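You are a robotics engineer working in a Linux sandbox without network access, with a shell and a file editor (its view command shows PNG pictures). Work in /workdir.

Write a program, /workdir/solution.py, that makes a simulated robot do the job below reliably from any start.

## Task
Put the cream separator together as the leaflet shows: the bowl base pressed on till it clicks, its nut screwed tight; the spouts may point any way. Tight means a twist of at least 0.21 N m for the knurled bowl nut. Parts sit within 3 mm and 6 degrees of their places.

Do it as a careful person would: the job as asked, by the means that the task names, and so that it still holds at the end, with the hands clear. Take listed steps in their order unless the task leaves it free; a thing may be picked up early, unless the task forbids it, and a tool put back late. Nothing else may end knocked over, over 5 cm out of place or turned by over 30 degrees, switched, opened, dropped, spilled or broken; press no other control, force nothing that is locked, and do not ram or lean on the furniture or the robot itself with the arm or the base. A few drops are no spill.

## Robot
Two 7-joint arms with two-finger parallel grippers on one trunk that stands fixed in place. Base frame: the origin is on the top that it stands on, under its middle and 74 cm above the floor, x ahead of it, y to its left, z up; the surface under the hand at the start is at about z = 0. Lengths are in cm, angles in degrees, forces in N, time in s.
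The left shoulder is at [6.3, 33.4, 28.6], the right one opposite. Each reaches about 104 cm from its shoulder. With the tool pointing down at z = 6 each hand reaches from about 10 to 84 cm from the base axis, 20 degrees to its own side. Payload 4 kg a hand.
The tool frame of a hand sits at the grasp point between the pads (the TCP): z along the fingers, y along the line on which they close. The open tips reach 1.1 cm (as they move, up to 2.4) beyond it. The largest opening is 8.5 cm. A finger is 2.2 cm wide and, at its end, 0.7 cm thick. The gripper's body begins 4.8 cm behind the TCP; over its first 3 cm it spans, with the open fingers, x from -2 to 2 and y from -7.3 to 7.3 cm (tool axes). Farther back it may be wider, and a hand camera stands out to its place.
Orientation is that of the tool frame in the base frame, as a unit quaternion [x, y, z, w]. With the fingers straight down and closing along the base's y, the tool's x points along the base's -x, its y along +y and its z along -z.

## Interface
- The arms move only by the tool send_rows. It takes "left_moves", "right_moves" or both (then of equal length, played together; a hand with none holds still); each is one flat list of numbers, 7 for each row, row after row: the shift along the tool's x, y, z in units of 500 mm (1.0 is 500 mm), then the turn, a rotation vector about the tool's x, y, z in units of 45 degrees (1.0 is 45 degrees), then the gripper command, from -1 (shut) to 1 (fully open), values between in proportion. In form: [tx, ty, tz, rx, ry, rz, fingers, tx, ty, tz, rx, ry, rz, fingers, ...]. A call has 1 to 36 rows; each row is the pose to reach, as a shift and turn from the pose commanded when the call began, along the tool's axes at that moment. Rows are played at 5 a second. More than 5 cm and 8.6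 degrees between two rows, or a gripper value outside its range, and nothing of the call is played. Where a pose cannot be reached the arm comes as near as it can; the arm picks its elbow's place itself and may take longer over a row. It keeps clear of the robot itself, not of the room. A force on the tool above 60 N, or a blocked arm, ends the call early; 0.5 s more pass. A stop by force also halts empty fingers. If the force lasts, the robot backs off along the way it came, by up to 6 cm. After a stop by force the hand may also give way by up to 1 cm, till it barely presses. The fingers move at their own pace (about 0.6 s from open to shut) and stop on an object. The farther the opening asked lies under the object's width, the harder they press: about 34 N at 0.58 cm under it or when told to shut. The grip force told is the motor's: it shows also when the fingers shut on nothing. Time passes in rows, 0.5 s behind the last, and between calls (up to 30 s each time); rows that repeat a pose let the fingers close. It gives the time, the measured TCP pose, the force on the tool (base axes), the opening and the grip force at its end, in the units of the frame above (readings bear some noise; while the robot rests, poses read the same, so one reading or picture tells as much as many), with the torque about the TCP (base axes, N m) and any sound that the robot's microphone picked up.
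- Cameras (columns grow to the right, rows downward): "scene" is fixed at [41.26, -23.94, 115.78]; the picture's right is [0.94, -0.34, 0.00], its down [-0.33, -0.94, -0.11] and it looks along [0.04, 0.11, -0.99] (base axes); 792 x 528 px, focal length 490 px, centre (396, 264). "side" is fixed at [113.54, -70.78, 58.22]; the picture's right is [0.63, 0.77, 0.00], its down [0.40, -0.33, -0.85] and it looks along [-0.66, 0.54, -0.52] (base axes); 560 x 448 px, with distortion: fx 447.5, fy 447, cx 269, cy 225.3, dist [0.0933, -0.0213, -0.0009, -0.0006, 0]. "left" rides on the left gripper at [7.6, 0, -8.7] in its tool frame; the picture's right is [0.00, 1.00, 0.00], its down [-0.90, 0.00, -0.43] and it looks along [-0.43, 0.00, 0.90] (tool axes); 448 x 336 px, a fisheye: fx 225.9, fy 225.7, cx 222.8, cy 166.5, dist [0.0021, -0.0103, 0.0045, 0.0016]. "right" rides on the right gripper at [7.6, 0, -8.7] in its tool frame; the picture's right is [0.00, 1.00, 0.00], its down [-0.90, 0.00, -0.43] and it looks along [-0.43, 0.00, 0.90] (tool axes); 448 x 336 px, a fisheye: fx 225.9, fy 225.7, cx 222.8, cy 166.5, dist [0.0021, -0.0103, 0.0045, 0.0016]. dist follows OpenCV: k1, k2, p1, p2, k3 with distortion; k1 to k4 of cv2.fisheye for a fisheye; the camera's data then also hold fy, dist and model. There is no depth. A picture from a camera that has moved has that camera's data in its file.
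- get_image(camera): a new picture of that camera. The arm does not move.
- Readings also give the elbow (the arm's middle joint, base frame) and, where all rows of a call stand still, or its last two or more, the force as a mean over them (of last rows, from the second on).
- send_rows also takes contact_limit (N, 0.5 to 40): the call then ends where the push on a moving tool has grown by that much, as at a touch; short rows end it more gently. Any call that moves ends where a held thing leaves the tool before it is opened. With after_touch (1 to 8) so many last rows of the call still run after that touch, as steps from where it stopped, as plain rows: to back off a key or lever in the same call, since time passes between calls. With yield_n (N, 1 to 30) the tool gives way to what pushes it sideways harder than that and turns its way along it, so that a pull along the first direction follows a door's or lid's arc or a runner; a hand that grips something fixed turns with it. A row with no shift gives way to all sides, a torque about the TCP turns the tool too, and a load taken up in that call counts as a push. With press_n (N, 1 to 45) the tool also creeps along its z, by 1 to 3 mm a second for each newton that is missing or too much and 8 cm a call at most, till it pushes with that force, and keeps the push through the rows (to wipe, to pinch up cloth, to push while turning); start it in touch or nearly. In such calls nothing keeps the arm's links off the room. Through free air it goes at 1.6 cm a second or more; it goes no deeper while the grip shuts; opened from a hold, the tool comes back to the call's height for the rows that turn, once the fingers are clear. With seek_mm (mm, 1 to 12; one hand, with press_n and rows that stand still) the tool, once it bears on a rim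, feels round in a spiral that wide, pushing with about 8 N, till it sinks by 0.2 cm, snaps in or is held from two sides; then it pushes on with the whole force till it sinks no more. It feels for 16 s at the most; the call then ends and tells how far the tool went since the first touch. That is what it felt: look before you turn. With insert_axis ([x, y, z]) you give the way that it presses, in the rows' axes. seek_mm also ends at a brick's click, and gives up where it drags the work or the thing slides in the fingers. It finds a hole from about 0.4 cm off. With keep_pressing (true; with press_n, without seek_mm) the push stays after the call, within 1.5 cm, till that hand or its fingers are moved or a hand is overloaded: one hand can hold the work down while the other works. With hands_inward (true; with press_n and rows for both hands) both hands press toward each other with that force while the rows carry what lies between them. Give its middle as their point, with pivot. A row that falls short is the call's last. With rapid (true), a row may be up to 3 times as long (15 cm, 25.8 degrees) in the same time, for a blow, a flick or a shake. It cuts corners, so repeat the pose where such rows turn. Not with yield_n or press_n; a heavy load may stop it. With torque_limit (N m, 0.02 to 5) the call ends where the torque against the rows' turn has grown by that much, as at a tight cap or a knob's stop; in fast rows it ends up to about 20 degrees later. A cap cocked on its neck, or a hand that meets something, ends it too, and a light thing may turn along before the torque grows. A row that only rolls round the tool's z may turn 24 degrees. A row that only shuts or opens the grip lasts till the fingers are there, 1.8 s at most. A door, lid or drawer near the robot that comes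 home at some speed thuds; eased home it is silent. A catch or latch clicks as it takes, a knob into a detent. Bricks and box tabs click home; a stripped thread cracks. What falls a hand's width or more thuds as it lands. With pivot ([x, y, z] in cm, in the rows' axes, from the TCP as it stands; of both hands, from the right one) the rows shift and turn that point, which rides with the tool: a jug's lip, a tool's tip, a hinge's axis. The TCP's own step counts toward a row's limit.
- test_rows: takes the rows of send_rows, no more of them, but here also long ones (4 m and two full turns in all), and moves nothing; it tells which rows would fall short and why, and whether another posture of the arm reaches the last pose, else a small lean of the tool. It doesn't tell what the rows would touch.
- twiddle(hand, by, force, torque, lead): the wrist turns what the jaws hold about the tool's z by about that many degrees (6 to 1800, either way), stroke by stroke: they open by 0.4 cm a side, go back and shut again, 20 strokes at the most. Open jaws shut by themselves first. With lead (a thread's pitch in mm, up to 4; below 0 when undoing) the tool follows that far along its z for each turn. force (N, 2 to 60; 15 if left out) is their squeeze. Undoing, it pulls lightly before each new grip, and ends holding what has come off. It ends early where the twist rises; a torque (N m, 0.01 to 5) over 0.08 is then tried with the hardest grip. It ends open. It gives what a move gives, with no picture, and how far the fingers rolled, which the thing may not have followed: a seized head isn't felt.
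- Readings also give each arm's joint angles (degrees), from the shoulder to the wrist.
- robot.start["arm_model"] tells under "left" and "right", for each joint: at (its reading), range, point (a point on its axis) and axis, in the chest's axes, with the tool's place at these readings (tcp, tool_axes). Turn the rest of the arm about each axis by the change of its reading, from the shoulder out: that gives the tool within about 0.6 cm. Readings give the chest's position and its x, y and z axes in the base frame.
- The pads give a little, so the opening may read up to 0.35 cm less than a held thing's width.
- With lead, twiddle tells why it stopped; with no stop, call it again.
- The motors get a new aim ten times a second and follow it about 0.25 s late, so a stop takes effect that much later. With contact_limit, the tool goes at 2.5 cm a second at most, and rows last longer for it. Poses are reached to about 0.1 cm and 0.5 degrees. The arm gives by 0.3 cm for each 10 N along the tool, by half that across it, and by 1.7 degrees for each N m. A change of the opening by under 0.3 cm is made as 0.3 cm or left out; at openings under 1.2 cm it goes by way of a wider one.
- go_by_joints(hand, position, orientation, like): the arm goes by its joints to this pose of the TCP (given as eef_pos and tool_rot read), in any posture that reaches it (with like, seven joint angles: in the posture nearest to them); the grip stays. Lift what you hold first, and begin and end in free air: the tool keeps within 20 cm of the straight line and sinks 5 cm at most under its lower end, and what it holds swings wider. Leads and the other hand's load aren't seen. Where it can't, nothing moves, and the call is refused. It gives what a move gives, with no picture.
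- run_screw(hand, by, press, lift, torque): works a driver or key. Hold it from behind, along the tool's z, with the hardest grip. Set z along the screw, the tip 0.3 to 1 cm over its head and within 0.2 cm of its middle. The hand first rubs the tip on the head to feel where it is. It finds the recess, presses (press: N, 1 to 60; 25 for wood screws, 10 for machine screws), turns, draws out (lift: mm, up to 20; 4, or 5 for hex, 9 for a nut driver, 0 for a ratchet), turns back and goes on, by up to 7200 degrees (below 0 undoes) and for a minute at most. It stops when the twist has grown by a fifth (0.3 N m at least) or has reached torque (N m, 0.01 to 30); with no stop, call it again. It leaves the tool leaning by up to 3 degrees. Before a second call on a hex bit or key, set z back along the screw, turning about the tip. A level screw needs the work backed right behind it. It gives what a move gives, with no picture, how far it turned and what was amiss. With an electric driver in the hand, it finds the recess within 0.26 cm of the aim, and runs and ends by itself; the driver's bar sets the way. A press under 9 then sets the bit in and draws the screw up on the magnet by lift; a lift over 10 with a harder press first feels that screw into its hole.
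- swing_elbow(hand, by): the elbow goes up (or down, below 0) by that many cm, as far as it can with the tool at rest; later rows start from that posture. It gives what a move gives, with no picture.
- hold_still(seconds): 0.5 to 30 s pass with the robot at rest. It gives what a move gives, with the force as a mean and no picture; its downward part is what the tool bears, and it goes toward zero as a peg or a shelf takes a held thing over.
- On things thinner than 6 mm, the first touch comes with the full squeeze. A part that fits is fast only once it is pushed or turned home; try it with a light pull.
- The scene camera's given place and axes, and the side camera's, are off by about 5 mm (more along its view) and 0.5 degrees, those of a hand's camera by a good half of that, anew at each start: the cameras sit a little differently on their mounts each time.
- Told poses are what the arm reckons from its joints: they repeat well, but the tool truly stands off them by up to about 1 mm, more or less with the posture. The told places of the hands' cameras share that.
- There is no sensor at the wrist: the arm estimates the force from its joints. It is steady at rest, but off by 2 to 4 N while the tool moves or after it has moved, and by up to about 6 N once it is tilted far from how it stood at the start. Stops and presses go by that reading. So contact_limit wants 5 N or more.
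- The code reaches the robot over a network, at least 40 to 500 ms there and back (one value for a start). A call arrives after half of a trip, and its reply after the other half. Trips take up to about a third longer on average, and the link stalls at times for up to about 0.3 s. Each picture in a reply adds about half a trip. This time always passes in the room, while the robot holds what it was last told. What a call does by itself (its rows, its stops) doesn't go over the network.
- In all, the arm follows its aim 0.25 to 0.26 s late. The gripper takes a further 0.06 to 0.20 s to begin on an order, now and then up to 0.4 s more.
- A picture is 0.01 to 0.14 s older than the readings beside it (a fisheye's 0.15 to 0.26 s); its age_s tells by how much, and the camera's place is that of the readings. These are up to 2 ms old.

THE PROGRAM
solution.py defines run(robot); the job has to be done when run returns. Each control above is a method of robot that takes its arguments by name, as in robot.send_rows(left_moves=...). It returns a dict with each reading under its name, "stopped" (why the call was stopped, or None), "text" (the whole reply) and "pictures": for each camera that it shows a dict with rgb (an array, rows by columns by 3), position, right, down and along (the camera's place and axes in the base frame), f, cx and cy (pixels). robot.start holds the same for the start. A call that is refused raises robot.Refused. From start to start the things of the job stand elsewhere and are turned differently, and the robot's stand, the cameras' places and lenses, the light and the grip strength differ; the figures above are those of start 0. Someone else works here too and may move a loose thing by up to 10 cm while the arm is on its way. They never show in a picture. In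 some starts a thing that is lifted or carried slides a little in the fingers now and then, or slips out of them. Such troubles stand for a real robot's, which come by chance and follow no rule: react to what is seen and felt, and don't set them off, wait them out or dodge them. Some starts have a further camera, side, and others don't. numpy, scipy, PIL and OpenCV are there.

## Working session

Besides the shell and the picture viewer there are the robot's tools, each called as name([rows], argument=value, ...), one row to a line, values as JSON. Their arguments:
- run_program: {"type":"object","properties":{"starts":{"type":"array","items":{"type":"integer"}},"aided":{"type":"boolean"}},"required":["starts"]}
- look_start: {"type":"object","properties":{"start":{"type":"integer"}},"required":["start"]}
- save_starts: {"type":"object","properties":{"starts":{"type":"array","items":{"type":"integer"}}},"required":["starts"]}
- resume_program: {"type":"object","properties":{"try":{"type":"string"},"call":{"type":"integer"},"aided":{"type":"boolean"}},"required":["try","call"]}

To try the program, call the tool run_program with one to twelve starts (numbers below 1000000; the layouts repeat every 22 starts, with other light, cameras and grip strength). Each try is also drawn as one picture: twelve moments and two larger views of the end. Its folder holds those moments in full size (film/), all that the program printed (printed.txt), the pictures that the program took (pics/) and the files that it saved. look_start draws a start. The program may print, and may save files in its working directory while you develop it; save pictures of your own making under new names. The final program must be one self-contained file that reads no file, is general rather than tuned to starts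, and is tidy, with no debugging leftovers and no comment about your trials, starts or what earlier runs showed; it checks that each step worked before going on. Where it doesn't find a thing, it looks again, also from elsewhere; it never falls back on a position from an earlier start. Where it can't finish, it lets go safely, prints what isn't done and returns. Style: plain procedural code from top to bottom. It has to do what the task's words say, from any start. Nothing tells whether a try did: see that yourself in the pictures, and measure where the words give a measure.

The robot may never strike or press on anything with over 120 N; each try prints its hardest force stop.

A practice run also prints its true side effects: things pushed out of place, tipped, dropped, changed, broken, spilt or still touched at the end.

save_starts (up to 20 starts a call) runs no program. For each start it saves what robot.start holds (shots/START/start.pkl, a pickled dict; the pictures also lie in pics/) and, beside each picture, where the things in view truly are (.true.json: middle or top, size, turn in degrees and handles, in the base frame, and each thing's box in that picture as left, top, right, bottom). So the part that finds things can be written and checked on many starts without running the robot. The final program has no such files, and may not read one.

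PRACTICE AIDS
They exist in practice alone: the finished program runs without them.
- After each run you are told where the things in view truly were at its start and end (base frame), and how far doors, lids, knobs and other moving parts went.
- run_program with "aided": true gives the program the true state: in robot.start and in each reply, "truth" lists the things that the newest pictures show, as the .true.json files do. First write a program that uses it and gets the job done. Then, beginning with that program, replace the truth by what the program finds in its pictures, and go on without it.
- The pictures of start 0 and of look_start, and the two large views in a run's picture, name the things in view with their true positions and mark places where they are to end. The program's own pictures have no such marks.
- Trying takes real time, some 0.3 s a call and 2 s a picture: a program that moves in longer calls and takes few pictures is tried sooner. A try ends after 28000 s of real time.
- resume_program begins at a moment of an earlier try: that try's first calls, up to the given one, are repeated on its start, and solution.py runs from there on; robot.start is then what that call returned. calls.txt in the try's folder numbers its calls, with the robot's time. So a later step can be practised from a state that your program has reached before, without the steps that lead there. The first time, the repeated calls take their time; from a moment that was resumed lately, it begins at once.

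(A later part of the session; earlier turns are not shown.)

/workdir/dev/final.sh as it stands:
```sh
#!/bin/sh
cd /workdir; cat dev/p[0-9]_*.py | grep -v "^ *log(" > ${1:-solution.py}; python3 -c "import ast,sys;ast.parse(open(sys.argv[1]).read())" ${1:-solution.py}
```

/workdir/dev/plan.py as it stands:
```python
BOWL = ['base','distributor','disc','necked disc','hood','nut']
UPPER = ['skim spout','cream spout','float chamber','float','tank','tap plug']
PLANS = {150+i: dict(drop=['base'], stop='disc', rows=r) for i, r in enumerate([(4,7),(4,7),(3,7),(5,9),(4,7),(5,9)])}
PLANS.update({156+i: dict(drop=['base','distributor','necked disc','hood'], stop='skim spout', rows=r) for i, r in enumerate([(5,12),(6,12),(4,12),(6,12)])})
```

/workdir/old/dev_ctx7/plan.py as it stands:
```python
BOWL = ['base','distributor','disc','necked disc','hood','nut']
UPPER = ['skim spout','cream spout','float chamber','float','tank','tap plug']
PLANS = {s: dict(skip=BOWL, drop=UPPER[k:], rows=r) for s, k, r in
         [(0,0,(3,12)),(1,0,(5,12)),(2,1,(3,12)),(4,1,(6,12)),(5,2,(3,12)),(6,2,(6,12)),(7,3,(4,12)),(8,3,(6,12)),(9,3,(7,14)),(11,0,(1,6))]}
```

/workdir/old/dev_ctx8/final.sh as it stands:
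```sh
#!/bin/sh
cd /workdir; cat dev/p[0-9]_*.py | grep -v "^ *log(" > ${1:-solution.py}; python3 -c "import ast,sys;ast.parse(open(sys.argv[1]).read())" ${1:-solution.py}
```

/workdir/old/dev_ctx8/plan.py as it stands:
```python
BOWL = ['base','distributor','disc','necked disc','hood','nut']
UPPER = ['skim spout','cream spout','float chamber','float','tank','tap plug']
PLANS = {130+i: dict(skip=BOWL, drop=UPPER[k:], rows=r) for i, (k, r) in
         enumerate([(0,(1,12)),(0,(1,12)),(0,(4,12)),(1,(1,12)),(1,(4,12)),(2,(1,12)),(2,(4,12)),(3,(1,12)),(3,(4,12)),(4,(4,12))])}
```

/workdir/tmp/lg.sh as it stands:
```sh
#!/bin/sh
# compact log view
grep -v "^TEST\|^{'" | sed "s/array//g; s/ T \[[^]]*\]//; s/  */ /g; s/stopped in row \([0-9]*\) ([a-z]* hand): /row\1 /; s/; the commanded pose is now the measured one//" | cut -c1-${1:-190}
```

```bash
cd /workdir; cat dev/p4_finding.py
```

```text
# ------------------------------------------------------------------ finding things

def around(point, radius):
    x, y = round(float(point[0])), round(float(point[1]))
    return x - radius, x + radius, y - radius, y + radius


def housing_of(job):
    return job["stack"][0]["pose"][0]


def park(job, hand):
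    """Take the hand up and out to its own side, where it is in nobody's way."""
    side = 1 if hand == "left" else -1
    home = stance(shoulder_of(job, hand) * (1, 1, 0) + 46 * heading(32 * side) + 39 * UP, 32 * side)
    for attempt in range(3):
        start = job["aim"][hand]
        if np.linalg.norm(start - home) < 3:
            break
        start = stance(start[:3], start[3]) if attempt else start
        lifted = [at_height(start, max(start[2], z)) for z in (stack_top(job) + 4, 36)]
        move(job, hand, *(within_reach(job, hand, pose) for pose in lifted), home)


def unwind(job, hand):
    """Put the arm into its plain posture, elbow up, if it has wound itself far from that."""
    side = 1 if hand == "right" else -1
    joints = job["reading"][hand + "_joint angles"]
    if abs(joints[2]) < 90 and abs(joints[0] - side * outward(job, hand, job["aim"][hand])) < 90:
        return
    park(job, hand)
    pose = job["aim"][hand]
    offset, full = wrist_offset(job, hand, pose)
    bend = elbow_bend(offset, full)
    pitch = angle_between(unit(offset), UP) - bend / 2
    like = [side * bearing(offset), pitch, 0, bend, 0, 180 - pitch - bend, side * (pose[3] - bearing(offset))]
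    command(job, job["robot"].go_by_joints, hand=hand, like=[float(angle) for angle in like],
            position=pose[:3].tolist(), orientation=Rotation.from_matrix(tool_axes(pose)).as_quat().tolist())
    job["aim"][hand] = measured(job, hand)


def take_turn(job, hand):
    """Let this hand work, with the other out of the way."""
    park(job, other_hand(hand))
    job["hand"] = hand
    unwind(job, hand)


def look_from(job, hand, pose):
    """A picture from this stance, or from above it where something is in the way."""
    job["opening"][hand] = FULL_OPENING
    pose = at_height(pose, max(pose[2], clear_height(hand_points(FULL_OPENING), pose, known_solids(job)) + .5))
    travel(job, hand, tilted_to_reach(job, hand, pose))
    return take_view(job, hand)


def look_over(job, point, height, hands):
    """Pictures of a place from three sides, by the hand that reaches it best."""
    above = point * (1, 1, 0) + height * UP
    hand = max(hands, key=lambda hand: (min(reach_margin(job, hand, stance(above, outward(job, hand, above))), 8)
                                        + 3 * (hand == job["hand"])))
    take_turn(job, hand)
    yaw = outward(job, hand, above)
    return [look_from(job, hand, stance(above - 3 * heading(yaw) + 8 * heading(yaw + turn), yaw))
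            for turn in (180, 60, -60)]


def find_housing(views):
    found = [result for view in views for result in find_standing(view, "housing", WHOLE_TABLE, 0)]
    pose, match = max(found, key=lambda result: result[1], default=(None, 0))
    return pose[0] if match > .5 else None


def seen_edges(view, kind, pose):
    points, tangents = visible_edges(view, kind, pose)
    frame = frame_of(pose[1])
    pixels, normals = pixels_and_normals(view, pose[0] + points @ frame.T, tangents @ frame.T)
    offsets, weights = nearest_edges(view, pixels, normals, 1.5)
    return points, pixels + offsets[:, None] * normals, normals, weights


def calibrate(job, hand):
    """Learn how the hand's camera sits and where the spindle is, from views round the housing."""
    take_turn(job, hand)
    views, edges, housing = [], [], housing_of(job)
    for turn, z, back in ((0, 25, 5), (-90, 17, 5), (-100, 13, 0), (0, 12, 0), (100, 13, 0), (90, 17, 5)):
        yaw = outward(job, hand, housing) + turn
        view = look_from(job, hand, stance(housing + z * UP - back * heading(yaw), yaw))
        for rough, _ in find_standing(view, "housing", around(housing, 14), 0, count=1):
            pose, match = search_pose([view], "housing", rough, [(.4, .2)] * 2 + [(.9, .3)] + [(0, 1)] * 3,
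                                      (1, 1, 1, 2, 2, 0), pivot=6)
            if match > .5:
                views.append(view)
                edges.append(seen_edges(view, "housing", pose))
                housing = rough[0] if len(views) == 1 else housing
    if len(views) < 4:
        return

    def misfit(x):
        errors = [x[:6] / .35]
        for view, (points, pixels, normals, weights) in zip(views, edges):
            remount(view, x[:6])
            errors.append(((project(view, points + (*x[6:], 0)) - pixels) * normals).sum(1) * weights)
        return np.concatenate(errors)

    best = least_squares(misfit, np.r_[np.zeros(6), housing[:2]], loss="cauchy", f_scale=.6).x
    job["mount"][hand], job["centre"][hand] = best[:6], np.r_[best[6:], 0]
    job["stack"][0]["pose"] = job["centre"][hand], UP
    log('calibrated', hand, len(views), best)


def find_pipe(views, thing):
    """Note which way a spout's pipe points, unless that is known and the pictures hide it."""
    kind, pose = thing["kind"], thing["pose"]
    if kind not in PIPES:
        return
    height, mix = PIPES[kind]
    ways, votes = circle(1, 0, 120)[:, None] @ frame_of(pose[1]).T, 0
    spine = pose[0] + np.arange(7, 11.6, .75)[:, None] * ways + height * pose[1]
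    for view in views:
        tint = (np.dstack([view["chroma"], view["light"]]) @ mix).astype(np.float32)
        across = 1.6 * unit(np.cross(ways, view["eye"] - spine))
        middle, *sides = (sample(tint, project(view, spine + side * across)) for side in (0, -1, 1))
        seen = in_sight(view, spine.reshape(-1, 3), [(kind, pose)]).reshape(middle.shape)
        votes = votes + (np.clip((middle - np.max(sides, 0)) / .25, -.15, 1) * seen).mean(1)
    votes = ndimage.gaussian_filter1d(votes, 1, mode="wrap")
    log('pipe', kind, len(views), bearing(ways[np.argmax(votes), 0]), votes.max(), thing.get('pipe'))
    if votes.max() > .3 or "pipe" not in thing:
        thing["pipe"] = bearing(ways[np.argmax(votes), 0])


def shown(view, kind, pose, others=()):
    """Whether enough of the part would be in this picture to judge it."""
    radius, height = SHAPES[kind]["rings"][0]
    spots = pose[0] + circle(radius + .1, height + .1, 16) @ frame_of(pose[1]).T
    return in_sight(view, spots, others).mean() > .7


def overlap(kind, pose, things):
    """Whether a part standing here would take the room of one of these things."""
    return pose[0][2] < 5 and any(
        apart(pose[0], thing["pose"][0]) < .8 * (size_of(kind)[0] + size_of(thing["kind"])[0]) for thing in things)


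def survey(job, views):
    """List the loose parts that the views agree on, the likeliest first."""
    stack, guesses, area = solids_of(job["stack"][0]), [], around(housing_of(job), 60)
    for view in views:
        if "found" not in view:
            view["found"] = {kind: find_standing(view, kind, area, RACK_HEIGHT.get(kind, 0),
                                                 count=ORDER.count(kind) + 3) for kind in PARTS}
            view["maps"].clear()
    for kind in PARTS:
        places = []
        for view in views:
            for pose, match in view["found"][kind]:
                if match > .4 and all(apart(pose[0], other[0]) > 1.2 for other in places):
                    places.append(pose)
        for pose in places:
            fits = [(view, fit_pose([view], kind, pose, LEVEL)) for view in views if shown(view, kind, pose, stack)]
            best = sorted(match_of([view], kind, fit, stack) for view, fit in fits)[-3:]
            guesses.append({"kind": kind, "pose": pose, "match": sum(best) / (len(best) + .3)})
    racked = [guess["pose"][0] for guess in guesses if guess["kind"] == "disc" and guess["match"] > .5]
    for guess in guesses:
        if guess["kind"] == "disc" and all(abs(apart(guess["pose"][0], foot) - PEG_SPACING) > .7 for foot in racked):
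            guess["match"] *= .7
    found = []
    for guess in sorted(guesses, key=lambda guess: -guess["match"] - .012 * size_of(guess["kind"])[0]):
        kind = guess["kind"]
        wanted = sum(other["kind"] == kind for other in found) < ORDER.count(kind)
        if wanted and guess["match"] > .42 and not overlap(kind, guess["pose"], found + job["stack"]):
            find_pipe(views, guess)
            found.append(guess)
    job["loose"] = found
    job["pegs"] = [("peg", (thing["pose"][0] * (1, 1, 0), UP)) for thing in found if thing["kind"] == "disc"]
    log('survey', len(found), [(t['kind'], t['pose'][0][:2].round(1).tolist(), round(t['match'], 2)) for t in found])


def table_ends(job):
    """The middles of the two groups of parts, on either side of the housing."""
    offsets = [(thing["pose"][0] - housing_of(job)) * (1, 1, 0) for thing in job["loose"]]
    way = np.linalg.svd(offsets + [(0, 30, 0)])[2][0]
    groups = [[24 * side] + [offset for offset in offsets if offset @ side > 0] for side in (way, -way)]
    return [housing_of(job) + np.mean(group, 0) for group in groups]


def get_bearings(job):
    """Find the housing and the parts, and calibrate the hands' cameras. Tells if that worked."""
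    views = [view_from(job, camera, picture) for camera, picture in job["reading"]["pictures"].items()]
    for hand in HANDS:
        park(job, hand)
    views.insert(0, take_view(job, "scene"))
    housing = find_housing(views)
    for y in (0, -25, 25):
        if housing is None:
            housing = find_housing(look_over(job, np.array([42.0, y, 0]), 34, HANDS))
    if housing is None:
        return False
    job["stack"].append({"kind": "housing", "pose": (housing, UP)})
    survey(job, views)
    for hand in HANDS * 2:
        if hand not in job["centre"]:
            calibrate(job, hand)
    if not job["centre"]:
        return False
    views = views[:1]
    job["ends"] = table_ends(job)
    for point in job["ends"]:
        views = look_over(job, point, 32, job["centre"]) + views
    survey(job, views)
    if len(job["loose"]) < len(ORDER):
        survey(job, look_over(job, housing, 32, job["centre"]) + views)
    return True


def spot(job, view, thing, radius):
    """Look for a standing part within radius of where it was, and note where it is."""
    kind, foot = thing["kind"], thing["pose"][0]
    others = [other for other in job["loose"] + job["stack"][:1] if other is not thing]
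    found = [search_pose([view], kind, thing["pose"], [(.8, .2)] * 2 + [(0, 1)] * 4, LEVEL)]
    if found[0][1] < .68:
        nearby = find_standing(view, kind, around(foot, radius + 9), foot[2], .2, 8)
        found += [(pose, match - .05) for pose, match in nearby]
    log('spot', kind, foot, [(p[0], round(m, 2)) for p, m in found[:3]])
    found = [(pose, match) for pose, match in found
             if match > .5 and apart(pose[0], foot) < radius and not overlap(kind, pose, others)]
    if found:
        thing["pose"] = max(found, key=lambda result: result[1])[0]
        find_pipe([view], thing)
    return bool(found)


def check_neighbours(job, view, thing):
    """Follow any other part in this picture that has been moved."""
    for other in job["loose"]:
        kind, pose = other["kind"], other["pose"]
        if other is not thing and not other.get("fallen") and apart(pose[0], view["eye"]) < 25:
            hiding = [solid for solid in known_solids(job, other) if solid[0] != "disc"]
            if shown(view, kind, pose, hiding) and match_of([view], kind, fit_pose([view], kind, pose, LEVEL)) < .4:
                spot(job, view, other, 11)


def on_spindle(job, kind, pose):
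    upright = angle_between(pose[1], UP) < (3 if is_wide(kind) else 6)
    return upright and apart(pose[0], housing_of(job)) < .45 and pose[0][2] > 5


def settled(job, kind, pose):
    """The pose, set square if the part stands on the spindle, the table, the board or the rack, else None."""
    if on_spindle(job, kind, pose):
        return housing_of(job) + pose[0][2] * UP, UP
    levels = [0, BOARD_HEIGHT, RACK_HEIGHT.get(kind, 0)]
    level = min(levels, key=lambda level: abs(level - pose[0][2]))
    if angle_between(pose[1], UP) < 4 and abs(level - pose[0][2]) < .35:
        return np.r_[pose[0][:2], level], UP
    return None


def can_rest(job, thing, pose):
    """Whether the part could lie so: not inside another, and on the table or borne round its middle."""
    kind = thing["kind"]
    points = surface_points(kind, pose)
    gaps = clearances(points, obstacles(job, thing))
    if on_spindle(job, kind, pose):
        return gaps.min() > -.7 and pose[0][2] < max(stack_top(job), PARTS[kind]["seat"]) + .5
    if gaps.min() < -.5 or np.mean(gaps < 0) > .15 or points[:, 2].min() < -.7:
        return False
    contacts = (points[gaps < .7] - points.mean(0)) @ circle(1, 0, 8).T
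    return points[:, 2].min() < RACK_HEIGHT["disc"] + .5 or contacts.max(0, initial=-9).min() > -.5


def likeliest_pose(job, views, thing, area):
    """Where in the area these views show the part best, in whatever way it lies, and the match."""
    kind, known = thing["kind"], known_solids(job, thing)

    def neighbours(place):
        return [(other, pose) for other, pose in known if apart(pose[0], place) < 9 + size_of(other)[0]]

    def judged(pose):
        twin = any(other == kind and np.linalg.norm(pose[0] - foot) < .3 + (foot[2] < 5) for other, (foot, _) in known)
        if twin or not can_rest(job, thing, pose):
            return pose, 0.0
        match = match_of(views, kind, pose, neighbours(pose[0]))
        match *= .8 ** sum(np.linalg.norm(pose[0] - foot) < 2 for foot in thing.get("not at", ()))
        grey = SHAPES[kind]["paint"][0][2] == "steel"
        return pose, match * (stands_out(views, kind, pose, known) ** .5 if grey else 1)

    others = [other for other in job["loose"] + job["stack"][:1] if other is not thing]
    results = [(thing["pose"], 0.0)]
    for level in {0, RACK_HEIGHT.get(kind, 0)}:
        for view in views:
            for pose, match in find_standing(view, kind, area, level, count=6):
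                if match > .45 and not overlap(kind, pose, others):
                    for _ in range(2):
                        pose = fit_pose(views, kind, pose, ANY_WAY, others=neighbours(pose[0]))
                    results.append(judged(pose))
    places = list(coloured_places(views, kind, area, max(9, stack_top(job) + 3), known, 7))
    if apart(thing["pose"][0], housing_of(job)) < 8:
        heights = np.arange(stack_top(job), PARTS[kind]["seat"] - 2, -2.5) + size_of(kind)[1] * .45
        places[2:2] = [housing_of(job) + height * UP for height in heights]
    for place in places:
        if max(match for _, match in results) < .68:
            results.append(judged(find_fallen(views, kind, place, neighbours(place))[0]))
    log('likeliest', kind, [(p[0], p[1], round(m, 2)) for p, m in sorted(results, key=lambda r: -r[1])[:3]])
    return max(results, key=lambda result: result[1])


def look_at(job, point, height):
    """Pictures of a place, taken from farther out if the separator overhangs it."""
    away = (point - housing_of(job)) * (1, 1, 0)
    if stack_top(job) > point[2] + 15 and 5 < np.linalg.norm(away) < 17:
        point = housing_of(job) + 17 * unit(away)
    return look_over(job, point, height, job["centre"])


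def find_again(job, thing):
    """Look for a part that isn't where it was: round that place, then over the whole table."""
    kind = thing["kind"]
    places = [(thing["pose"][0], 20, 20), (housing_of(job), 32, 30)] + [(end, 32, 30) for end in job["ends"]]
    for point, height, radius in places:
        views = look_at(job, point, height)
        pose, match = likeliest_pose(job, views, thing, around(point, radius))
        if match > .42 and (height > 20 or apart(pose[0], point) > 7):
            views = look_at(job, pose[0], 20)
            pose, match = likeliest_pose(job, views, thing, around(pose[0], 8))
        if match > .47:
            if kind == "nut" and pose[1][2] < 0:
                pose = pose[0] + size_of(kind)[1] * pose[1], -pose[1]
            standing = settled(job, kind, pose)
            thing.update(pose=standing or pose, fallen=standing is None, views=views)
            find_pipe(views, thing)
            return True
    return False
```

```bash
cd /workdir; cat dev/p5_job.py
```

```text
# ------------------------------------------------------------------ taking parts
# A hold is a part's pose in the tool's frame.

def hold_of(pose, part):
    axes = tool_axes(pose)
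    return (part[0] - pose[:3]) @ axes, part[1] @ axes


def part_at(pose, hold):
    axes = tool_axes(pose)
    return pose[:3] + axes @ hold[0], axes @ hold[1]


def stance_for(hold, foot, yaw):
    """The stance that stands the held part upright with its foot here."""
    x, y, z = -hold[1]
    pose = stance(foot, yaw, -np.degrees(np.arctan2(x, np.hypot(y, z))), np.degrees(np.arctan2(y, z)))
    pose[:3] -= tool_axes(pose) @ hold[0]
    return pose


def backed(pose, by):
    return pose - np.r_[tool_axes(pose)[:, 2] * by, 0, 0, 0]


def is_lying(axis):
    return abs(axis[2]) < .5


def grasp_stance(grip, part, yaw, lean, side):
    """Where the hand takes a part, closing across its axis; side tells which wall of a wide one."""
    foot, axis = part
    if is_lying(axis):
        yaw, roll = yaw + (bearing(axis) + grip.get("turn", 0) - yaw + 90) % 180 - 90, 0
    else:
        _, across, along = axis @ tool_axes(stance(foot, yaw, lean))
        roll = -np.degrees(np.arctan(across / np.copysign(max(abs(along), .01), along)))
    pose = stance(foot + grip["grip"] * axis, yaw, lean, roll)
    axes = tool_axes(pose)
    depth = max(grip["depth"] - 1.1 * abs(np.sin(np.radians(lean))), min(grip["depth"], .45))
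    pose[:3] += axes[:, 2] * (depth - fingertip(grip["width"])) - axes[:, 1] * side * grip.get("wall", 0)
    return pose


def opening_for(grip):
    return min(grip["width"] + (1.2 if grip["width"] > 5 else 1.6), FULL_OPENING)


def holding(job, hand):
    return job["opening"][hand] == 0 and gap_of(job, hand) > .2


def gripped_as_meant(job, hand):
    width = job["grip"][hand]["width"]
    return holding(job, hand) and .55 * width < gap_of(job, hand) < width + .7


def placing_reach(job, hand, hold, turn):
    """The reach to spare when this hand brings the held part over the separator, turned so far."""
    above = job["centre"][hand] + (stack_top(job) + 1.5) * UP
    return reach_margin(job, hand, stance_for(hold, above, outward(job, hand, above) + turn))


def grasp_reach(job, hand, grasp):
    return min(reach_margin(job, hand, pose) for pose in (grasp, backed(grasp, 8), raised(grasp, 8)))


def room_for(grasp, opening, solids):
    """How much room the open hand has at this grasp, or None if its way there is barred."""
    axes = tool_axes(grasp)
    cloud = grasp[:3] + hand_points(opening) @ axes.T
    way_in = [z * UP - 8 * axes[:, 2] for z in range(0, 17, 4)] + [-4 * axes[:, 2]]
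    rooms = [clearances(cloud + shift, solids).min() for shift in (0, 2.5 * UP, *way_in)]
    return None if min(rooms[2:]) < .5 else min(*rooms, 1.5)


def rate_grasp(job, thing, solids, hand, yaw, lean, side):
    """A plan to take the part this way, with a score, or None if that won't do."""
    kind, part = thing["kind"], thing["pose"]
    slant = angle_between(part[1], -tool_axes(grasp_stance(PARTS[kind], part, yaw, lean, side))[:, 2])
    passing = slant > 85 and kind in PASSING_GRIPS and len(job["centre"]) == 2
    grip = PASSING_GRIPS[kind] if passing else PARTS[kind]
    grasp = grasp_stance(grip, part, yaw, lean, side)
    if abs(grasp[5]) > 20 or (slant > (6 if kind == "nut" else 36) and not passing):
        return None
    reach = grasp_reach(job, hand, grasp)
    if not passing:
        hold = hold_of(grasp, part)
        reach = min(reach, max(placing_reach(job, hand, hold, turn) for turn in (0, 70, -70)))
    room = room_for(grasp, opening_for(grip), solids) if reach >= 0 else None
    if room is None:
        return None
    awkward = max(np.hypot(lean, 1.5 * grasp[5]), .5 * (180 - slant) * (slant > 125) if passing else slant)
    score = (3 * room + .3 * min(reach, 3) - .12 * awkward + .5 * (hand == job["hand"])
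             - abs(yaw - outward(job, hand, grasp)) / 120)
    return dict(score=score, hand=hand, grip=grip, passing=passing, way=(yaw, lean, side))


def rate_end_grasp(job, thing, solids, hand, yaw, lean):
    """A plan to take a lying part by its ends, scored below any other, or None if that won't do."""
    grip = END_GRIPS[thing["kind"]]
    grasp = grasp_stance(grip, thing["pose"], yaw, lean, 0)
    room = room_for(grasp, opening_for(grip), solids) if grasp_reach(job, hand, grasp) >= 0 else None
    if room is None:
        return None
    return dict(score=3 * room - .12 * abs(lean) - 30, hand=hand, grip=grip, passing=False, way=(yaw, lean, 0))


def plan_grasp(job, thing):
    """The best way to take this part, or None."""
    foot, axis = thing["pose"]
    solids = [solid for solid in obstacles(job, thing) + solids_of(thing)[1:] if apart(solid[1][0], foot) < 40]
    slanted, spacing, plans = abs(axis[2]) < .99, 180 if is_lying(axis) else 15, []
    for hand in job["centre"]:
        ahead = outward(job, hand, foot)
        turns = ((bearing(axis) - ahead) * slanted + np.arange(0, 360, spacing) + 180) % 360 - 180
        for lean in (0, 8, -8, 14, -14, 20, -20, 26, -26, 32, -32):
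            rated = [rate_grasp(job, thing, solids, hand, ahead + turn, lean, side)
                     for turn in turns if abs(turn) < (125 if slanted else 91)
                     for side in ((1, -1) if "wall" in PARTS[thing["kind"]] else (0,))]
            if is_lying(axis) and thing["kind"] in END_GRIPS:
                rated += [rate_end_grasp(job, thing, solids, hand, ahead + (turn + 270) % 360 - 180, lean)
                          for turn in turns]
            plans += [plan for plan in rated if plan]
            if any(plan and plan["score"] > 4.5 for plan in rated):
                break
    return max(plans, key=lambda plan: plan["score"], default=None)


def stance_over(thing, plan, height):
    """The planned grasp, drawn back till the TCP is this far over the part."""
    grasp = grasp_stance(plan["grip"], thing["pose"], *plan["way"])
    top = surface_points(thing["kind"], thing["pose"])[:, 2].max()
    return backed(grasp, (top + height - grasp[2]) / -tool_axes(grasp)[2, 2])


def line_up(job, thing):
    """Bring a hand just over the part, following it if it is moved. Gives the plan, or None."""
    kind = thing["kind"]
    for height in (7, 3.2, 3.2, 3.2, 3.2):
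        plan = plan_grasp(job, thing)
        if plan is None:
            return None
        hand, before = plan["hand"], thing["pose"][0]
        log('plan', kind, hand, np.array(plan['way']), 'passing' * plan['passing'], round(plan['score'], 1))
        take_turn(job, hand)
        job["opening"][hand] = opening_for(plan["grip"])
        travel(job, hand, stance_over(thing, plan, height))
        view = take_view(job, hand)
        if thing.get("fallen"):
            others = [solid for solid in known_solids(job, thing) if apart(solid[1][0], before) < 14]
            thing["pose"] = fit_pose([view] + thing["views"], kind, thing["pose"], ANY_WAY, others=others)
            log('fallen', thing['pose'], match_of([view], kind, thing["pose"], others))
            there = match_of([view], kind, thing["pose"], others) > .35
        else:
            there = spot(job, view, thing, 11)
        if not there:
            thing.setdefault("not at", []).append(before)
            return None
        check_neighbours(job, view, thing)
        if height < 4 and apart(before, thing["pose"][0]) < .8:
            return plan
    return None


def let_go(job, hand):
    """Open the fingers a little and draw them back out of the way."""
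    grip = job["grip"][hand]
    set_opening(job, hand, 1.3 if "wall" in grip else opening_for(grip))
    move(job, hand, raised(job["aim"][hand], 3), step=1.5)


def pick_up(job, thing):
    """Shut a hand on the part. Gives the plan and the hold, or None."""
    kind, plan = thing["kind"], line_up(job, thing)
    if plan is None:
        return None
    hand, grip = plan["hand"], plan["grip"]
    grasp, over = grasp_stance(grip, thing["pose"], *plan["way"]), stance_over(thing, plan, 3.2)
    job["grip"][hand] = grip
    if not all(feel_to(job, hand, pose, step) for pose, step in ((over, .5), (backed(grasp, 1.3), .5), (grasp, .2))):
        log('touched', job["aim"][hand] - grasp)
        if np.linalg.norm((job["aim"][hand] - grasp)[:3]) > grip["depth"]:
            move(job, hand, backed(job["aim"][hand], 4), step=1.5)
            return None
        # The tips rest on what the part lies on, and they reach farther as they shut.
        move(job, hand, backed(job["aim"][hand], fingertip(grip["width"]) - fingertip(opening_for(grip)) + .05))
    set_opening(job, hand, 0)
    view, now = take_view(job, hand), measured(job, hand)
    if thing.get("fallen"):
        pose = fit_pose([view], kind, thing["pose"], (.4, .6, .2, 4, 4, 0), tool_axes(now), grip["grip"])
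    else:
        pose = fit_pose([view], kind, thing["pose"], LEVEL)
    log('gripped', kind, thing['pose'][0], pose[0], pose[1], round(match_of([view], kind, pose), 2), 'gap', gap_of(job, hand))
    seen = match_of([view], kind, pose) > .3
    # The fingers may hide most of a part that has fallen over.
    if gripped_as_meant(job, hand) and (seen or thing.get("fallen")):
        thing["pose"], thing["back"] = pose if seen else thing["pose"], now
        return plan, hold_of(now, thing["pose"])
    if gap_of(job, hand) < .15:
        thing.setdefault("not at", []).append(thing["pose"][0])
    let_go(job, hand)
    return None


def check_hold(job, hand, kind, hold):
    """Look how the part lies in the fingers now: it may have slid down or tipped. Gives the hold."""
    view, now, grip = take_view(job, hand), measured(job, hand), job["grip"][hand]
    axes, expected, pivot = tool_axes(now), part_at(now, hold), grip["grip"]
    slack, slant, rolls = slide_of(kind, grip), min(abs(hold[1][0]), .5), grip["width"] > 5 or "wall" in grip
    freedom, below = (.03 + slant / 2, .2, 1, 1.5 if rolls else .5, 1, 0), stack_solids(job)
    pose = fit_pose([view], kind, expected, freedom, axes, pivot, below)
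    match = match_of([view], kind, pose, below)
    log('steady', kind, (pose[0] - expected[0]) @ axes, 'match %.2f' % match)
    spans = [(slack * slant, .12), (0, 1), (slack / 2 + .2, .15), (12 * rolls, 3), (18, 3), (0, 1)]
    searches = [(.8, slack / 2, spans)]
    if grip["width"] > 5:
        # A cone that has slid off its rim sits lower in the fingers, aside and askew.
        searches.append((.62, 1, [(slant, .25), (.8, .2), (1.2, .2), (28, 4), (16, 4), (0, 1)]))
    for doubtful, deeper, spans in searches:
        if match < doubtful:
            middle = expected[0] + deeper * axes[:, 2], expected[1]
            other, other_match = search_pose([view], kind, middle, spans, freedom, axes, pivot, below)
            if other_match > match + .07:
                pose, match = other, other_match
    shift = (pose[0] + pivot * pose[1] - expected[0] - pivot * expected[1]) @ axes
    log('hold', kind, hold, 'shift', shift, 'turn %.1f' % angle_between(pose[1], expected[1]), 'match %.2f' % match)
    if match < .5 or ((np.abs(shift) < (.25, .2, .3)).all() and angle_between(pose[1], expected[1]) < 3):
        return hold
    return hold_of(now, pose)


def slide_of(kind, grip):
    """How far the part can slide down in the fingers before it leaves them."""
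    return float(np.clip(size_of(kind)[1] - grip["grip"] + grip["depth"], 1, 3.6)) if grip["width"] < 5 else 1.2


def way_out(job, hand, kind, hold):
    """Stances that lift the held part a little and take it from under whatever juts out over it."""
    lifted = raised(job["aim"][hand], 2.5)
    cloud = lifted[:3] + np.vstack([surface_points(kind, hold), hand_points(gap_of(job, hand))]) @ tool_axes(lifted).T
    column = np.vstack([cloud + z * UP for z in range(2, 26, 2)])
    away = heading(bearing(lifted[:3] - housing_of(job))) * (apart(lifted, housing_of(job)) > 7)
    free = (far for far in range(10) if clearances(column + far * away, stack_solids(job)).min() > .6)
    return lifted, lifted + (*(next(free, 0) * away), 0, 0, 0)


def carry(job, hand, thing, hold, target):
    """Lift the held part and bring it to the target. Tells if it got there."""
    start, kind = job["aim"][hand], thing["kind"]
    load = surface_points(kind, hold, 1.5)
    if kind in PIPES:
        sweep = np.vstack([circle(radius, PIPES[kind][0] - 1.3, 40) for radius in (8, 10, 12)])
        load = np.vstack([load, hold[0] + sweep @ frame_of(hold[1]).T])
    load = [load, load + (0, 0, min(slide_of(kind, job["grip"][hand]), 2))]
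    for _ in range(3):
        stopped = (move(job, hand, *way_out(job, hand, kind, hold), step=1)
                   or travel(job, hand, target, load, thing))
        if not stopped or not holding(job, hand):
            break
    if "pipe" in thing:
        thing["pipe"] += job["aim"][hand][3] - start[3]
    thing["pose"] = part_at(measured(job, hand), hold)
    return not stopped and holding(job, hand)


def facing(axis, held, spin, way):
    """Tool axes, the fingers level to the left (way 1) or right, that lay the held axis along axis."""
    axes = tool_axes(stance(MEETING_POINT, 0, spin, 90 * way))
    return axes @ turn_by(unit(np.cross(held, axis @ axes)) * angle_between(held, axis @ axes))


def hand_over(job, giver, thing, hold):
    """Pass the part to the other hand, which takes it from its top. Gives that hand's hold, or None."""
    kind, taker, way = thing["kind"], other_hand(giver), 1 if giver == "right" else -1
    grip, axis = PARTS[kind], np.array([0.0, way, 0.0])
    spin = max((45, -45, 135, -135), key=lambda spin: np.sum(
        facing(axis, hold[1], spin, way) * [[.3, 0, 1], [0, 0, 0], [.1, 0, -1]]))
    axes = facing(axis, hold[1], spin, way)
    offer = stance_of(MEETING_POINT - axes @ (hold[0] + grip["grip"] * hold[1]), axes, 0)
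    if not carry(job, giver, thing, hold, stance(offer[:3] - 8 * axis, offer[3])):
        return None
    unwind(job, taker)
    if move(job, giver, offer, rest=1):
        return None
    hold = check_hold(job, giver, kind, hold)
    thing["pose"] = foot, axis = part_at(measured(job, giver), hold)

    holds = [hold_of(grasp_stance(grip, (foot, UP), 0, lean, 0), (foot, UP)) for lean in (0, 8, -8, 14, 20, 26)]
    taken = max(holds, key=lambda held: min(placing_reach(job, taker, held, 0), 2))
    axes = facing(axis, taken[1], -45 if spin in (45, -135) else 45, -way)
    grasp = stance_of(foot - axes @ taken[0], axes, 0)
    log('hand over', spin, offer, grasp, taken)
    job["hand"], job["grip"][taker], job["opening"][taker] = taker, grip, opening_for(grip)
    if not move(job, taker, backed(grasp, 14), backed(grasp, 5)) and feel_to(job, taker, grasp):
        set_opening(job, taker, 0)
    leaving = giver if gripped_as_meant(job, taker) else taker
    set_opening(job, leaving, opening_for(job["grip"][leaving]))
    move(job, leaving, backed(job["aim"][leaving], 3), step=1)
    move(job, leaving, backed(job["aim"][leaving], 9))
    park(job, leaving)
    job["hand"] = hand = other_hand(leaving)
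    hold = hold_of(measured(job, hand), thing["pose"])
    move(job, hand, stance(job["aim"][hand][:3], job["aim"][hand][3]))
    if hand == giver or not holding(job, hand):
        return None
    place = thing["back"][:3] * (1, 1, 0)
    thing["back"] = stance_for(hold, place, outward(job, hand, place))
    return check_hold(job, hand, kind, hold)


# ------------------------------------------------------------------ fitting parts

def seat_of(job, kind):
    return PARTS[kind]["seat"] + DISC_PITCH * sum(thing["kind"] == kind == "disc" for thing in job["stack"])


def plan_placing(job, hand, thing, hold):
    """The hand's bearing at the separator: outward, unless the reach or a pipe wants another."""
    centre = job["centre"][hand]
    ahead = outward(job, hand, centre)
    later = [other for other in job["loose"] if other is not thing]

    def score(turn):
        room = 12
        if "pipe" in thing:
            end = centre + 12 * heading(thing["pipe"] + ahead + turn - job["aim"][hand][3])
            room = min([apart(end, other["pose"][0]) - size_of(other["kind"])[0] for other in later] + [room])
        return room + 5 * min(placing_reach(job, hand, hold, turn), 1) - abs(turn) / 40

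    return ahead + max(range(-120, 121, 10), key=score)


def push_down(job, hand, force, rows, **options):
    down = -UP @ tool_axes(job["aim"][hand])
    return move(job, hand, rest=rows, press_n=force, insert_axis=down.tolist(), **options)


def set_down(job, hand, kind, hold, yaw):
    """Lower the held part onto its seat, feeling for the way in if it catches. Tells if it is down."""
    seat, entry = seat_of(job, kind), PARTS[kind]["entry"]
    # A disc is let go on the distributor's tube, while the fingers and the palm still have room.
    rest = {"base": seat + .2, "disc": max(seat + .85, 11.3), "nut": entry}.get(kind, seat)
    lowest = rest if kind == "disc" else rest - 1
    for attempt in range(3):
        hold = check_hold(job, hand, kind, hold)
        foot = part_at(measured(job, hand), hold)[0][2]
        if attempt and foot < rest + .4:
            return True
        level = stack_top(job) + .8 if attempt == 0 else foot + .5
        if attempt:
            move(job, hand, raised(job["aim"][hand], .5), step=.5)
        over = stance_for(hold, job["centre"][hand] + level * UP, yaw)
        feel_to(job, hand, over)
        offset = over[2] - level
        for seeking in (False, True) if attempt else (False,):
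            if seeking:
                push_down(job, hand, 8, 10, seek_mm=4)
            for z, step in ((entry + .3, .5), (entry - .8, .15), (rest + .8, .5), (lowest, .15)):
                z = offset + max(z, lowest)
                if z < job["aim"][hand][2] and not lower(job, hand, z, step):
                    break
            foot = part_at(measured(job, hand), hold)[0][2]
            log('down', kind, attempt, seeking, part_at(measured(job, hand), hold), 'rest', rest)
            if foot < rest + .4 or not holding(job, hand):
                return True
    return False


def press_home(job, hand):
    """Press the base on till it clicks."""
    for force in (30, 38, 45):
        if not job["clicked"]:
            push_down(job, hand, force, 15)
    return job["clicked"]


def twiddle(job, hand, by, torque):
    lead = 10 * THREAD_PITCH * (1 if by > 0 else -1)
    stopped = command(job, job["robot"].twiddle, hand=hand, by=by, force=15, torque=torque, lead=lead)
    job["aim"][hand], job["opening"][hand] = measured(job, hand), gap_of(job, hand)
    return stopped


def tighten(job, hand, hold):
    """Screw the nut down. Tells if it ran down the thread and is tight; if it binds, undo it."""
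    start, rolled = job["aim"][hand], 0
    thread = part_at(start, hold)[0][2] - PARTS["nut"]["seat"]
    for _ in range(6):
        stopped = twiddle(job, hand, 1800, NUT_TORQUE)
        rolled += job["reading"].get("fingers rolled", 0)
        sunk = min(rolled / 360 * THREAD_PITCH, thread)
        if stopped:
            break
        move(job, hand, raised(start, -sunk))
    log('tighten', stopped, rolled, thread, sunk, start[2] - job["aim"][hand][2])
    if not stopped or "torque" not in stopped:
        return False
    if thread - sunk > .6:
        twiddle(job, hand, -min(rolled + 90, 800), 2 * NUT_TORQUE)
    return thread - sunk <= .6


def on_seat(job, kind, pose):
    """Whether the part at this pose is at its place on the separator."""
    play = .25 if is_wide(kind) else .35
    return on_spindle(job, kind, pose) and -play < pose[0][2] - seat_of(job, kind) < play + .2 * (kind == "disc")


def seated(job, views, kind):
    """Whether these pictures show the part at its place on the separator."""
    seat = job["centre"][job["hand"]] + seat_of(job, kind) * UP
    tilt, play = (6, .2) if is_wide(kind) else (0, 0)
    freedom = (.1 + play, .1 + play, 1, 1.5, 1.5, 0)
    others = [solid for solid in stack_solids(job) if solid[0] != kind or kind == "disc"]
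    spans = [(0, 1), (0, 1), (1.5, .15), (tilt, 2), (tilt, 2), (0, 1)]
    amiss = search_pose(views, kind, (seat, UP), spans, freedom, others=others)
    home = search_pose(views, kind, (seat, UP), [(play, .2)] * 2 + [(0, 1)] * 4, freedom, others=others)
    pose, match = amiss if amiss[1] > home[1] + .02 * is_wide(kind) else home
    log('seated', kind, len(views), pose[0] - seat, 'tilt %.1f' % angle_between(pose[1], UP), 'match %.2f' % match)
    return match > .45 and on_seat(job, kind, pose)


def put_back(job, hand, thing, hold):
    """Set the held part down where it was taken from, or as near as the hand gets, and let go."""
    carry(job, hand, thing, hold, raised(thing["back"], 4))
    if holding(job, hand):
        lower(job, hand, thing["back"][2] - 1, step=.3)
        thing["pose"] = part_at(measured(job, hand), hold)
    let_go(job, hand)


def move_clear(job, hand, thing, hold):
    """Lay the held part down where one of the wide parts stood, away from the separator."""
    def merit(pose):
        distance = apart(pose, housing_of(job))
        return min(distance, 20, 15 + reach_margin(job, hand, at_height(pose, stack_top(job) + 5))) - distance / 50

    places = [other["back"][:2] for other in job["stack"] if "back" in other and is_wide(other["kind"])]
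    stances = [stance((*place, thing["back"][2]), outward(job, hand, np.r_[place, 0])) for place in places]
    thing["back"] = max(stances, key=merit, default=thing["back"])
    put_back(job, hand, thing, hold)


def put_on(job, thing, hold):
    """Carry the held part to the separator and fit it. Tells if it is in its place."""
    hand, kind = job["hand"], thing["kind"]
    centre, yaw = job["centre"][hand], plan_placing(job, hand, thing, hold)
    hover = stance_for(hold, centre + (stack_top(job) + 1 + slide_of(kind, job["grip"][hand])) * UP, yaw)
    job["clicked"] = False
    low = thing["pose"][0][2] < PARTS[kind]["entry"] + .3
    started = kind in FASTENED and low and on_spindle(job, kind, thing["pose"])
    down = started or (carry(job, hand, thing, hold, hover) and set_down(job, hand, kind, hold, yaw))
    if holding(job, hand) and not down:
        put_back(job, hand, thing, hold)
    if apart(thing["pose"][0], centre) > 6:
        return False
    fast = kind not in FASTENED
    if not fast and holding(job, hand):
        fast = press_home(job, hand) if kind == "base" else tighten(job, hand, hold)
    let_go(job, hand)
    thing["pose"] = centre + seat_of(job, kind) * UP, UP
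    top = max(stack_top(job), thing["pose"][0][2] + size_of(kind)[1])
    move(job, hand, at_height(job["aim"][hand], max(top + 3.5, job["aim"][hand][2])), step=2, rest=1)
    return fast and (seated(job, [take_view(job, hand)], kind)
                     or seated(job, look_over(job, centre, top + 8, [hand]), kind))


def try_fitting(job, thing):
    """Take the part, turn it over if need be, and put it on. Tells if it is in its place."""
    taken = pick_up(job, thing)
    if taken is None:
        return False
    plan, hold = taken
    if "turn" in plan["grip"]:
        move_clear(job, plan["hand"], thing, hold)
        return False
    passed = hand_over(job, plan["hand"], thing, hold) if plan["passing"] else hold
    if passed is None and holding(job, plan["hand"]):
        put_back(job, plan["hand"], thing, hold)
    return passed is not None and put_on(job, thing, passed)


def fit_part(job, kind):
    """Put the next part of this kind in its place, trying again after a mishap. Tells if it is done."""
    mine = [thing for thing in job["loose"] if thing["kind"] == kind]
    if not mine:
        job["loose"].append({"kind": kind, "pose": (housing_of(job), UP)})
    thing = min(mine, key=lambda thing: apart(thing["pose"][0], housing_of(job)), default=job["loose"][-1])
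    for attempt in range(8):
        log('== fit', kind, attempt)
        if (attempt or not mine) and not find_again(job, thing):
            break
        if (kind not in FASTENED and on_seat(job, kind, thing["pose"])) or try_fitting(job, thing):
            job["loose"] = [other for other in job["loose"] if other is not thing]
            job["stack"].append(thing)
            return True
    return False


def run(robot):
    job = dict(robot=robot, reading=robot.start, arms=robot.start["arm_model"], aim={}, hand="right",
               opening={hand: FULL_OPENING for hand in HANDS}, grip={}, clicked=False,
               balance={}, mount={}, centre={}, stack=[], loose=[], pegs=[], ends=[])
    job["aim"] = {hand: measured(job, hand) for hand in HANDS}
    left = list(ORDER)
    if get_bearings(job):
        while left and fit_part(job, left[0]):
            left.pop(0)
    if not left:
        views = look_over(job, housing_of(job), stack_top(job) + 6, [job["hand"]])
        left = [kind for kind in ORDER[-2:] if not seated(job, views, kind)]
    for hand in (job["hand"], other_hand(job["hand"])):
        park(job, hand)
    print("Not done, still to be fitted: " + ", ".join(left) if left else "The separator is put together.")
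```

```bash
cd /workdir; grep -B2 SHORT runs/027_start152/log.txt | tmp/lg.sh | head -30; cat dev/instr.py
```

```text
 #88 t=192.9 r [ 41.02 -29.98 14.36 5.5 0.22 -0.24] F [1.4, -0.2, -2.4] gap 2.8 0.0 J [-19 22 -30 117 16 44 -16] 
 #89 t=193.9 r [ 41.04 -29.96 16.11 5.5 -0.11 0.12] F [0.1, 0.1, -2.5] gap 2.8 0.0 J [-20 20 -32 116 14 48 -14] 
 SHORT right [ 41.04 -30.02 17.36 5.77 -0.13 0.1 ]


import pickle, time, copy
np.set_printoptions(suppress=True, precision=2, linewidth=400)
LOG = open("log.txt", "a")
def log(*a): print(*a, file=LOG, flush=True)
DEV = dict(n=0, tag='cal')
_command = command
def command(job, control, **k):
    s=_command(job, control, **k)
    if s=='refused':
        log('REFUSED', k); return s
    DEV['n']+=1; r=job['reading']
    h=DEV.get('mover') or job['hand']
    extra=[l for l in r['text'].split('\n') if not l.startswith(('left_','right_','time_s','chest','left joints','right joints','truth'))]
    extra=[e.replace("the force on the tool changed by as much as was asked; the commanded pose now lies on the row's line, as far along as the tool got",'touch') for e in extra]
    log('  #%d t=%.1f %s'%(DEV['n'],r['time_s'],h[0]), measured(job,h),'F',r[h+'_force'],'T',r[h+'_wrist_torque'],'gap',r[h+'_finger_gap'],r[h+'_gripper_force'],'J',np.round(r[h+'_joint angles']).astype(int),extra or '')
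    return s
_move = move
def move(job, hand, *a, **k):
    DEV['mover']=hand
    s=_move(job, hand, *a, **k)
    if s=='fell short': log('  SHORT', hand, a[-1] if a else '')
    return s
def slim(things): return [{k:v for k,v in t.items() if k!='views'} for t in things]
def take_view(job, camera):
    r = job["robot"].get_image(camera=camera); DEV['n']+=1
    v = view_from(job, camera, r["pictures"][camera]); DEV['truth']=r.get('truth')
    pickle.dump(dict(pic=r['pictures'][camera],tool=v['tool'],gap=gap_of(job,camera) if camera in HANDS else None,balance=job['balance'][camera],mount=job['mount'].get(camera,np.zeros(6)),truth=r.get('truth'),stack=slim(job['stack']),loose=slim(job['loose']),centre=job['centre'],pegs=job['pegs']),open('v%03d_%s_%s.pkl'%(DEV['n'],camera,DEV['tag'].replace(' ','')),'wb'))
    if r.get('truth') and camera in HANDS and v['tool'] is not None and job['opening'][camera]<.1:
        t,R=v['tool']
        near=min(r['truth'],key=lambda x:np.linalg.norm(np.array(x['centre'])-t))
        log('   true in tool',near['name'],(np.array(near['centre'])-t)@R,'tilt',near['tilt'],near['centre'])
    return v
_fit_part = fit_part
def fit_part(job, kind):
    DEV['tag']=kind; DEV['job']=job
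    return _fit_part(job, kind)
_run = run
def run(robot):
    try: _run(robot)
    except Exception:
        import traceback; log(traceback.format_exc()); print('CRASH')
    job = DEV.get('job')
    if job:
        DEV['tag']='end'; take_view(job,'scene')
        log('END', [t['kind'] for t in job['stack']][-1], len(job['stack'])-1, 'cpu %.0f' % time.process_time(), 'rss', __import__('resource').getrusage(0).ru_maxrss//1000)
_check_hold = check_hold
def check_hold(job, hand, kind, hold):
    new = _check_hold(job, hand, kind, hold)
    pickle.dump(dict(kind=kind,hold=hold,new=new,grip=job['grip'][hand],view='v%03d_%s_%s.pkl'%(DEV['n'],hand,DEV['tag'].replace(' ',''))),open('h%03d.pkl'%DEV['n'],'wb'))
    return new
```

```bash
cd /workdir; grep -l CRASH runs/02*/printed.txt; sh dev/final.sh; wc solution.py; awk 'length>120' solution.py; python3 -m pyflakes solution.py 2>&1 | head; grep -n "log(\|print(\|open(\|pickle\|truth" solution.py; python3 - <<'E'
import ast,re
src=open('/workdir/solution.py').read()
t=ast.parse(src)
names=[n.name for n in t.body if isinstance(n,ast.FunctionDef)]+[x.id for n in t.body if isinstance(n,ast.Assign) for tg in n.targets for x in ast.walk(tg) if isinstance(x,ast.Name)]
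for n in names:
    if len(re.findall(r'\b'+n+r'\b',src))<2: print('unused',n)
for f in ast.walk(t):
    if isinstance(f,ast.FunctionDef):
        st={x.id for x in ast.walk(f) if isinstance(x,ast.Name) and isinstance(x.ctx,ast.Store)}|{a.arg for a in f.args.args}
        ld={x.id for x in ast.walk(f) if isinstance(x,ast.Name) and isinstance(x.ctx,ast.Load)}
        if st-ld-{'_'}: print(f.name,st-ld-{'_'})
E
sed -n 312,392p solution.py
```

```text
 1788 10885 85210 solution.py
python3.13: No module named pyflakes
99:# A spout's pipe: its height, and the mix of log(R/G), log(G/B) and brightness in which it stands out.
104:# Colours as stretches (from, to, width) in log(R/G), log(G/B), with grey at the origin.
290:    log = np.log(cv2.GaussianBlur(rgb.astype(np.float32), (0, 0), .6) + 8)
1788:    print("Not done, still to be fitted: " + ", ".join(left) if left else "The separator is put together.")
unused run
    """Edge direction as a doubled angle; its length is near 1 at a clear edge and 0 elsewhere."""
    xx, yy, xy = (gx * gx).sum(-1), (gy * gy).sum(-1), (gx * gy).sum(-1)
    return np.stack([xx - yy, 2 * xy], -1) / (xx + yy + floor * floor)[..., None]


def remount(view, mount):
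    """Correct a view's place by the camera's error on its mount (shift, turn)."""
    view["eye"] = view["told eye"] + view["told axes"] @ mount[:3]
    view["axes"] = view["told axes"] @ turn_by(mount[3:])


def make_view(picture, balance, mount, tool=None, gap=None):
    axes = np.column_stack([picture["right"], picture["down"], picture["along"]])
    view = {"told eye": np.array(picture["position"], float),
            "told axes": Rotation.from_matrix(axes).as_matrix(),
            "model": picture.get("model"), "dist": picture.get("dist", np.zeros(5)),
            "fx": picture["f"], "fy": picture.get("fy", picture["f"]),
            "cx": picture["cx"], "cy": picture["cy"], "tool": tool, "maps": {}}
    remount(view, mount)
    cast, wood_light = balance
    chroma, light = chroma_of(picture["rgb"])
    view["chroma"], view["light"] = chroma - cast.astype(np.float32), light - wood_light
    view["image"] = cv2.GaussianBlur(picture["rgb"].astype(np.float32), (0, 0), .55)
    view["image"] *= 140 / np.exp(wood_light)
    view["gx"], view["gy"] = slopes_of(view["image"])
    view["edges"] = edge_field(view["gx"], view["gy"], 9)

    rows, columns = np.indices(light.shape)
    inside = np.zeros(light.shape, bool)
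    inside[3:-3, 3:-3] = True
    if view["model"] == "fisheye":
        inside &= np.hypot(columns - view["cx"], rows - view["cy"]) < view["fx"]
    gripper = np.zeros(light.shape, np.uint8)
    if tool is not None:
        for low, high in gripper_boxes(gap):
            pixels = project(view, tool[0] + box_points(low, high, 1.5) @ tool[1].T)
            cv2.fillConvexPoly(gripper, cv2.convexHull(np.round(pixels).astype(np.int32)), 1)
        gripper = cv2.dilate(gripper, np.ones((7, 7), np.uint8))
    view["inside"] = inside.astype(np.float32)
    view["free"] = (inside & (gripper == 0)).astype(np.float32)
    return view


def colour_map(view, colour):
    """How well each pixel has this colour, from 0 to 1."""
    if colour not in view["maps"]:
        if colour == "dark":
            match = np.clip((-view["light"] - .3) / .4, 0, 1)
        else:
            start, end, width = COLOURS[colour]
            offset, span = view["chroma"] - start, np.subtract(end, start)
            share = np.clip(offset @ span / (span @ span), 0, 1)[..., None]
            miss = np.linalg.norm(offset - share * span, axis=-1)
            match = np.exp(-.5 * (miss / (width * (1 + share[..., 0] * (span @ span > .1)))) ** 4)
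            if colour == "steel":
                match *= np.clip((view["light"] + .9) / .3, 0, 1)
            if colour == "slate":
                match *= np.clip((.3 - view["light"]) / .15, 0, 1)
        view["maps"][colour] = match.astype(np.float32)
    return view["maps"][colour]


def in_sight(view, points, solids):
    """Which points lie in the picture, hidden neither by the gripper nor by these solids."""
    pixels = project(view, points)
    seen = sample(view["free"], pixels) > .99
    if view["tool"] is not None:
        before_fingers = (points - view["tool"][0]) @ view["tool"][1] - (1.3, 0, 0)
        near = (before_fingers[:, 0] > 0) & (before_fingers[:, 2] < 2)
        seen |= near & (sample(view["inside"], pixels) > .99)
    ways = unit(view["eye"] - points)
    for kind, (foot, axis) in solids:
        half = size_of(kind) * (1, .5)
        passing = ((foot + half[1] * axis - points) * ways).sum(1)
        steps = np.maximum(passing[:, None] + np.arange(-np.hypot(*half), np.hypot(*half), .1), .1)
        rays = points[:, None] + ways[:, None] * steps[..., None]
        height = (rays - foot) @ axis
        radius = np.sqrt(np.maximum(((rays - foot) ** 2).sum(-1) - height ** 2, 0))
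        cells = np.clip(height * 50 + .5, 0, 599), np.clip(radius * 50 + .5, 0, 499)
        seen &= ~section_of(kind)[cells[0].astype(int), cells[1].astype(int)].any(1)
    return seen
```

```bash
cd /workdir; grep -B8 -A3 SHORT runs/027_start152/log.txt | tmp/lg.sh 220 | head -30; df -h /workdir | tail -1; du -sh runs
```

```text
 #83 t=183.9 r [ 41.05 -29.99 14.48 5.73 -0. 0. ] F [0.2, 0.5, -4.6] gap 1.37 42.5 J [-19 22 -31 117 16 45 -16] ['row9 touch']
 #84 t=184.9 r [ 41.06 -29.99 14.47 5.73 -0. 0. ] F [-0.2, 0.2, 0.3] gap 1.37 41.8 J [-19 22 -31 117 16 45 -16] 
 #85 t=186.3 r [ 41.04 -29.99 14.48 5.73 -0.11 0.01] F [0.7, 1.5, -5.5] gap 1.37 41.8 J [-19 22 -31 117 16 45 -16] ['row4 touch']
 #86 t=187.7 r [ 41.05 -29.99 14.48 5.73 -0. 0. ] F [0.7, 0.6, -5.3] gap 1.37 41.5 J [-19 22 -31 117 16 45 -16] ['row4 touch']
down base 0 False (([ 40.99, -29.94, 6.61]), ([-0., 0., 1.])) rest 6.65
 #87 t=191.3 r [ 41.05 -29.97 14.36 5.62 0.22 -0.24] F [-6.5, -0.2, 26.2] gap 1.37 41.6 J [-19 22 -30 117 16 44 -16] ['heard: snap']
 #88 t=192.9 r [ 41.02 -29.98 14.36 5.5 0.22 -0.24] F [1.4, -0.2, -2.4] gap 2.8 0.0 J [-19 22 -30 117 16 44 -16] 
 #89 t=193.9 r [ 41.04 -29.96 16.11 5.5 -0.11 0.12] F [0.1, 0.1, -2.5] gap 2.8 0.0 J [-20 20 -32 116 14 48 -14] 
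 SHORT right [ 41.04 -30.02 17.36 5.77 -0.13 0.1 ]
 #90 t=195.5 r [ 41.03 -30.02 20.12 5.5 -0.22 0.13] F [-1.9, 0.6, -1.2] gap 2.8 0.0 J [-22 16 -33 112 11 55 -10] 
seated base 1 [-0.01 -0. 0.03] tilt 0.9 match 0.83
== fit distributor 0
/dev/vda        252G  9.4G   72G  12% /
7.8G	runs
```

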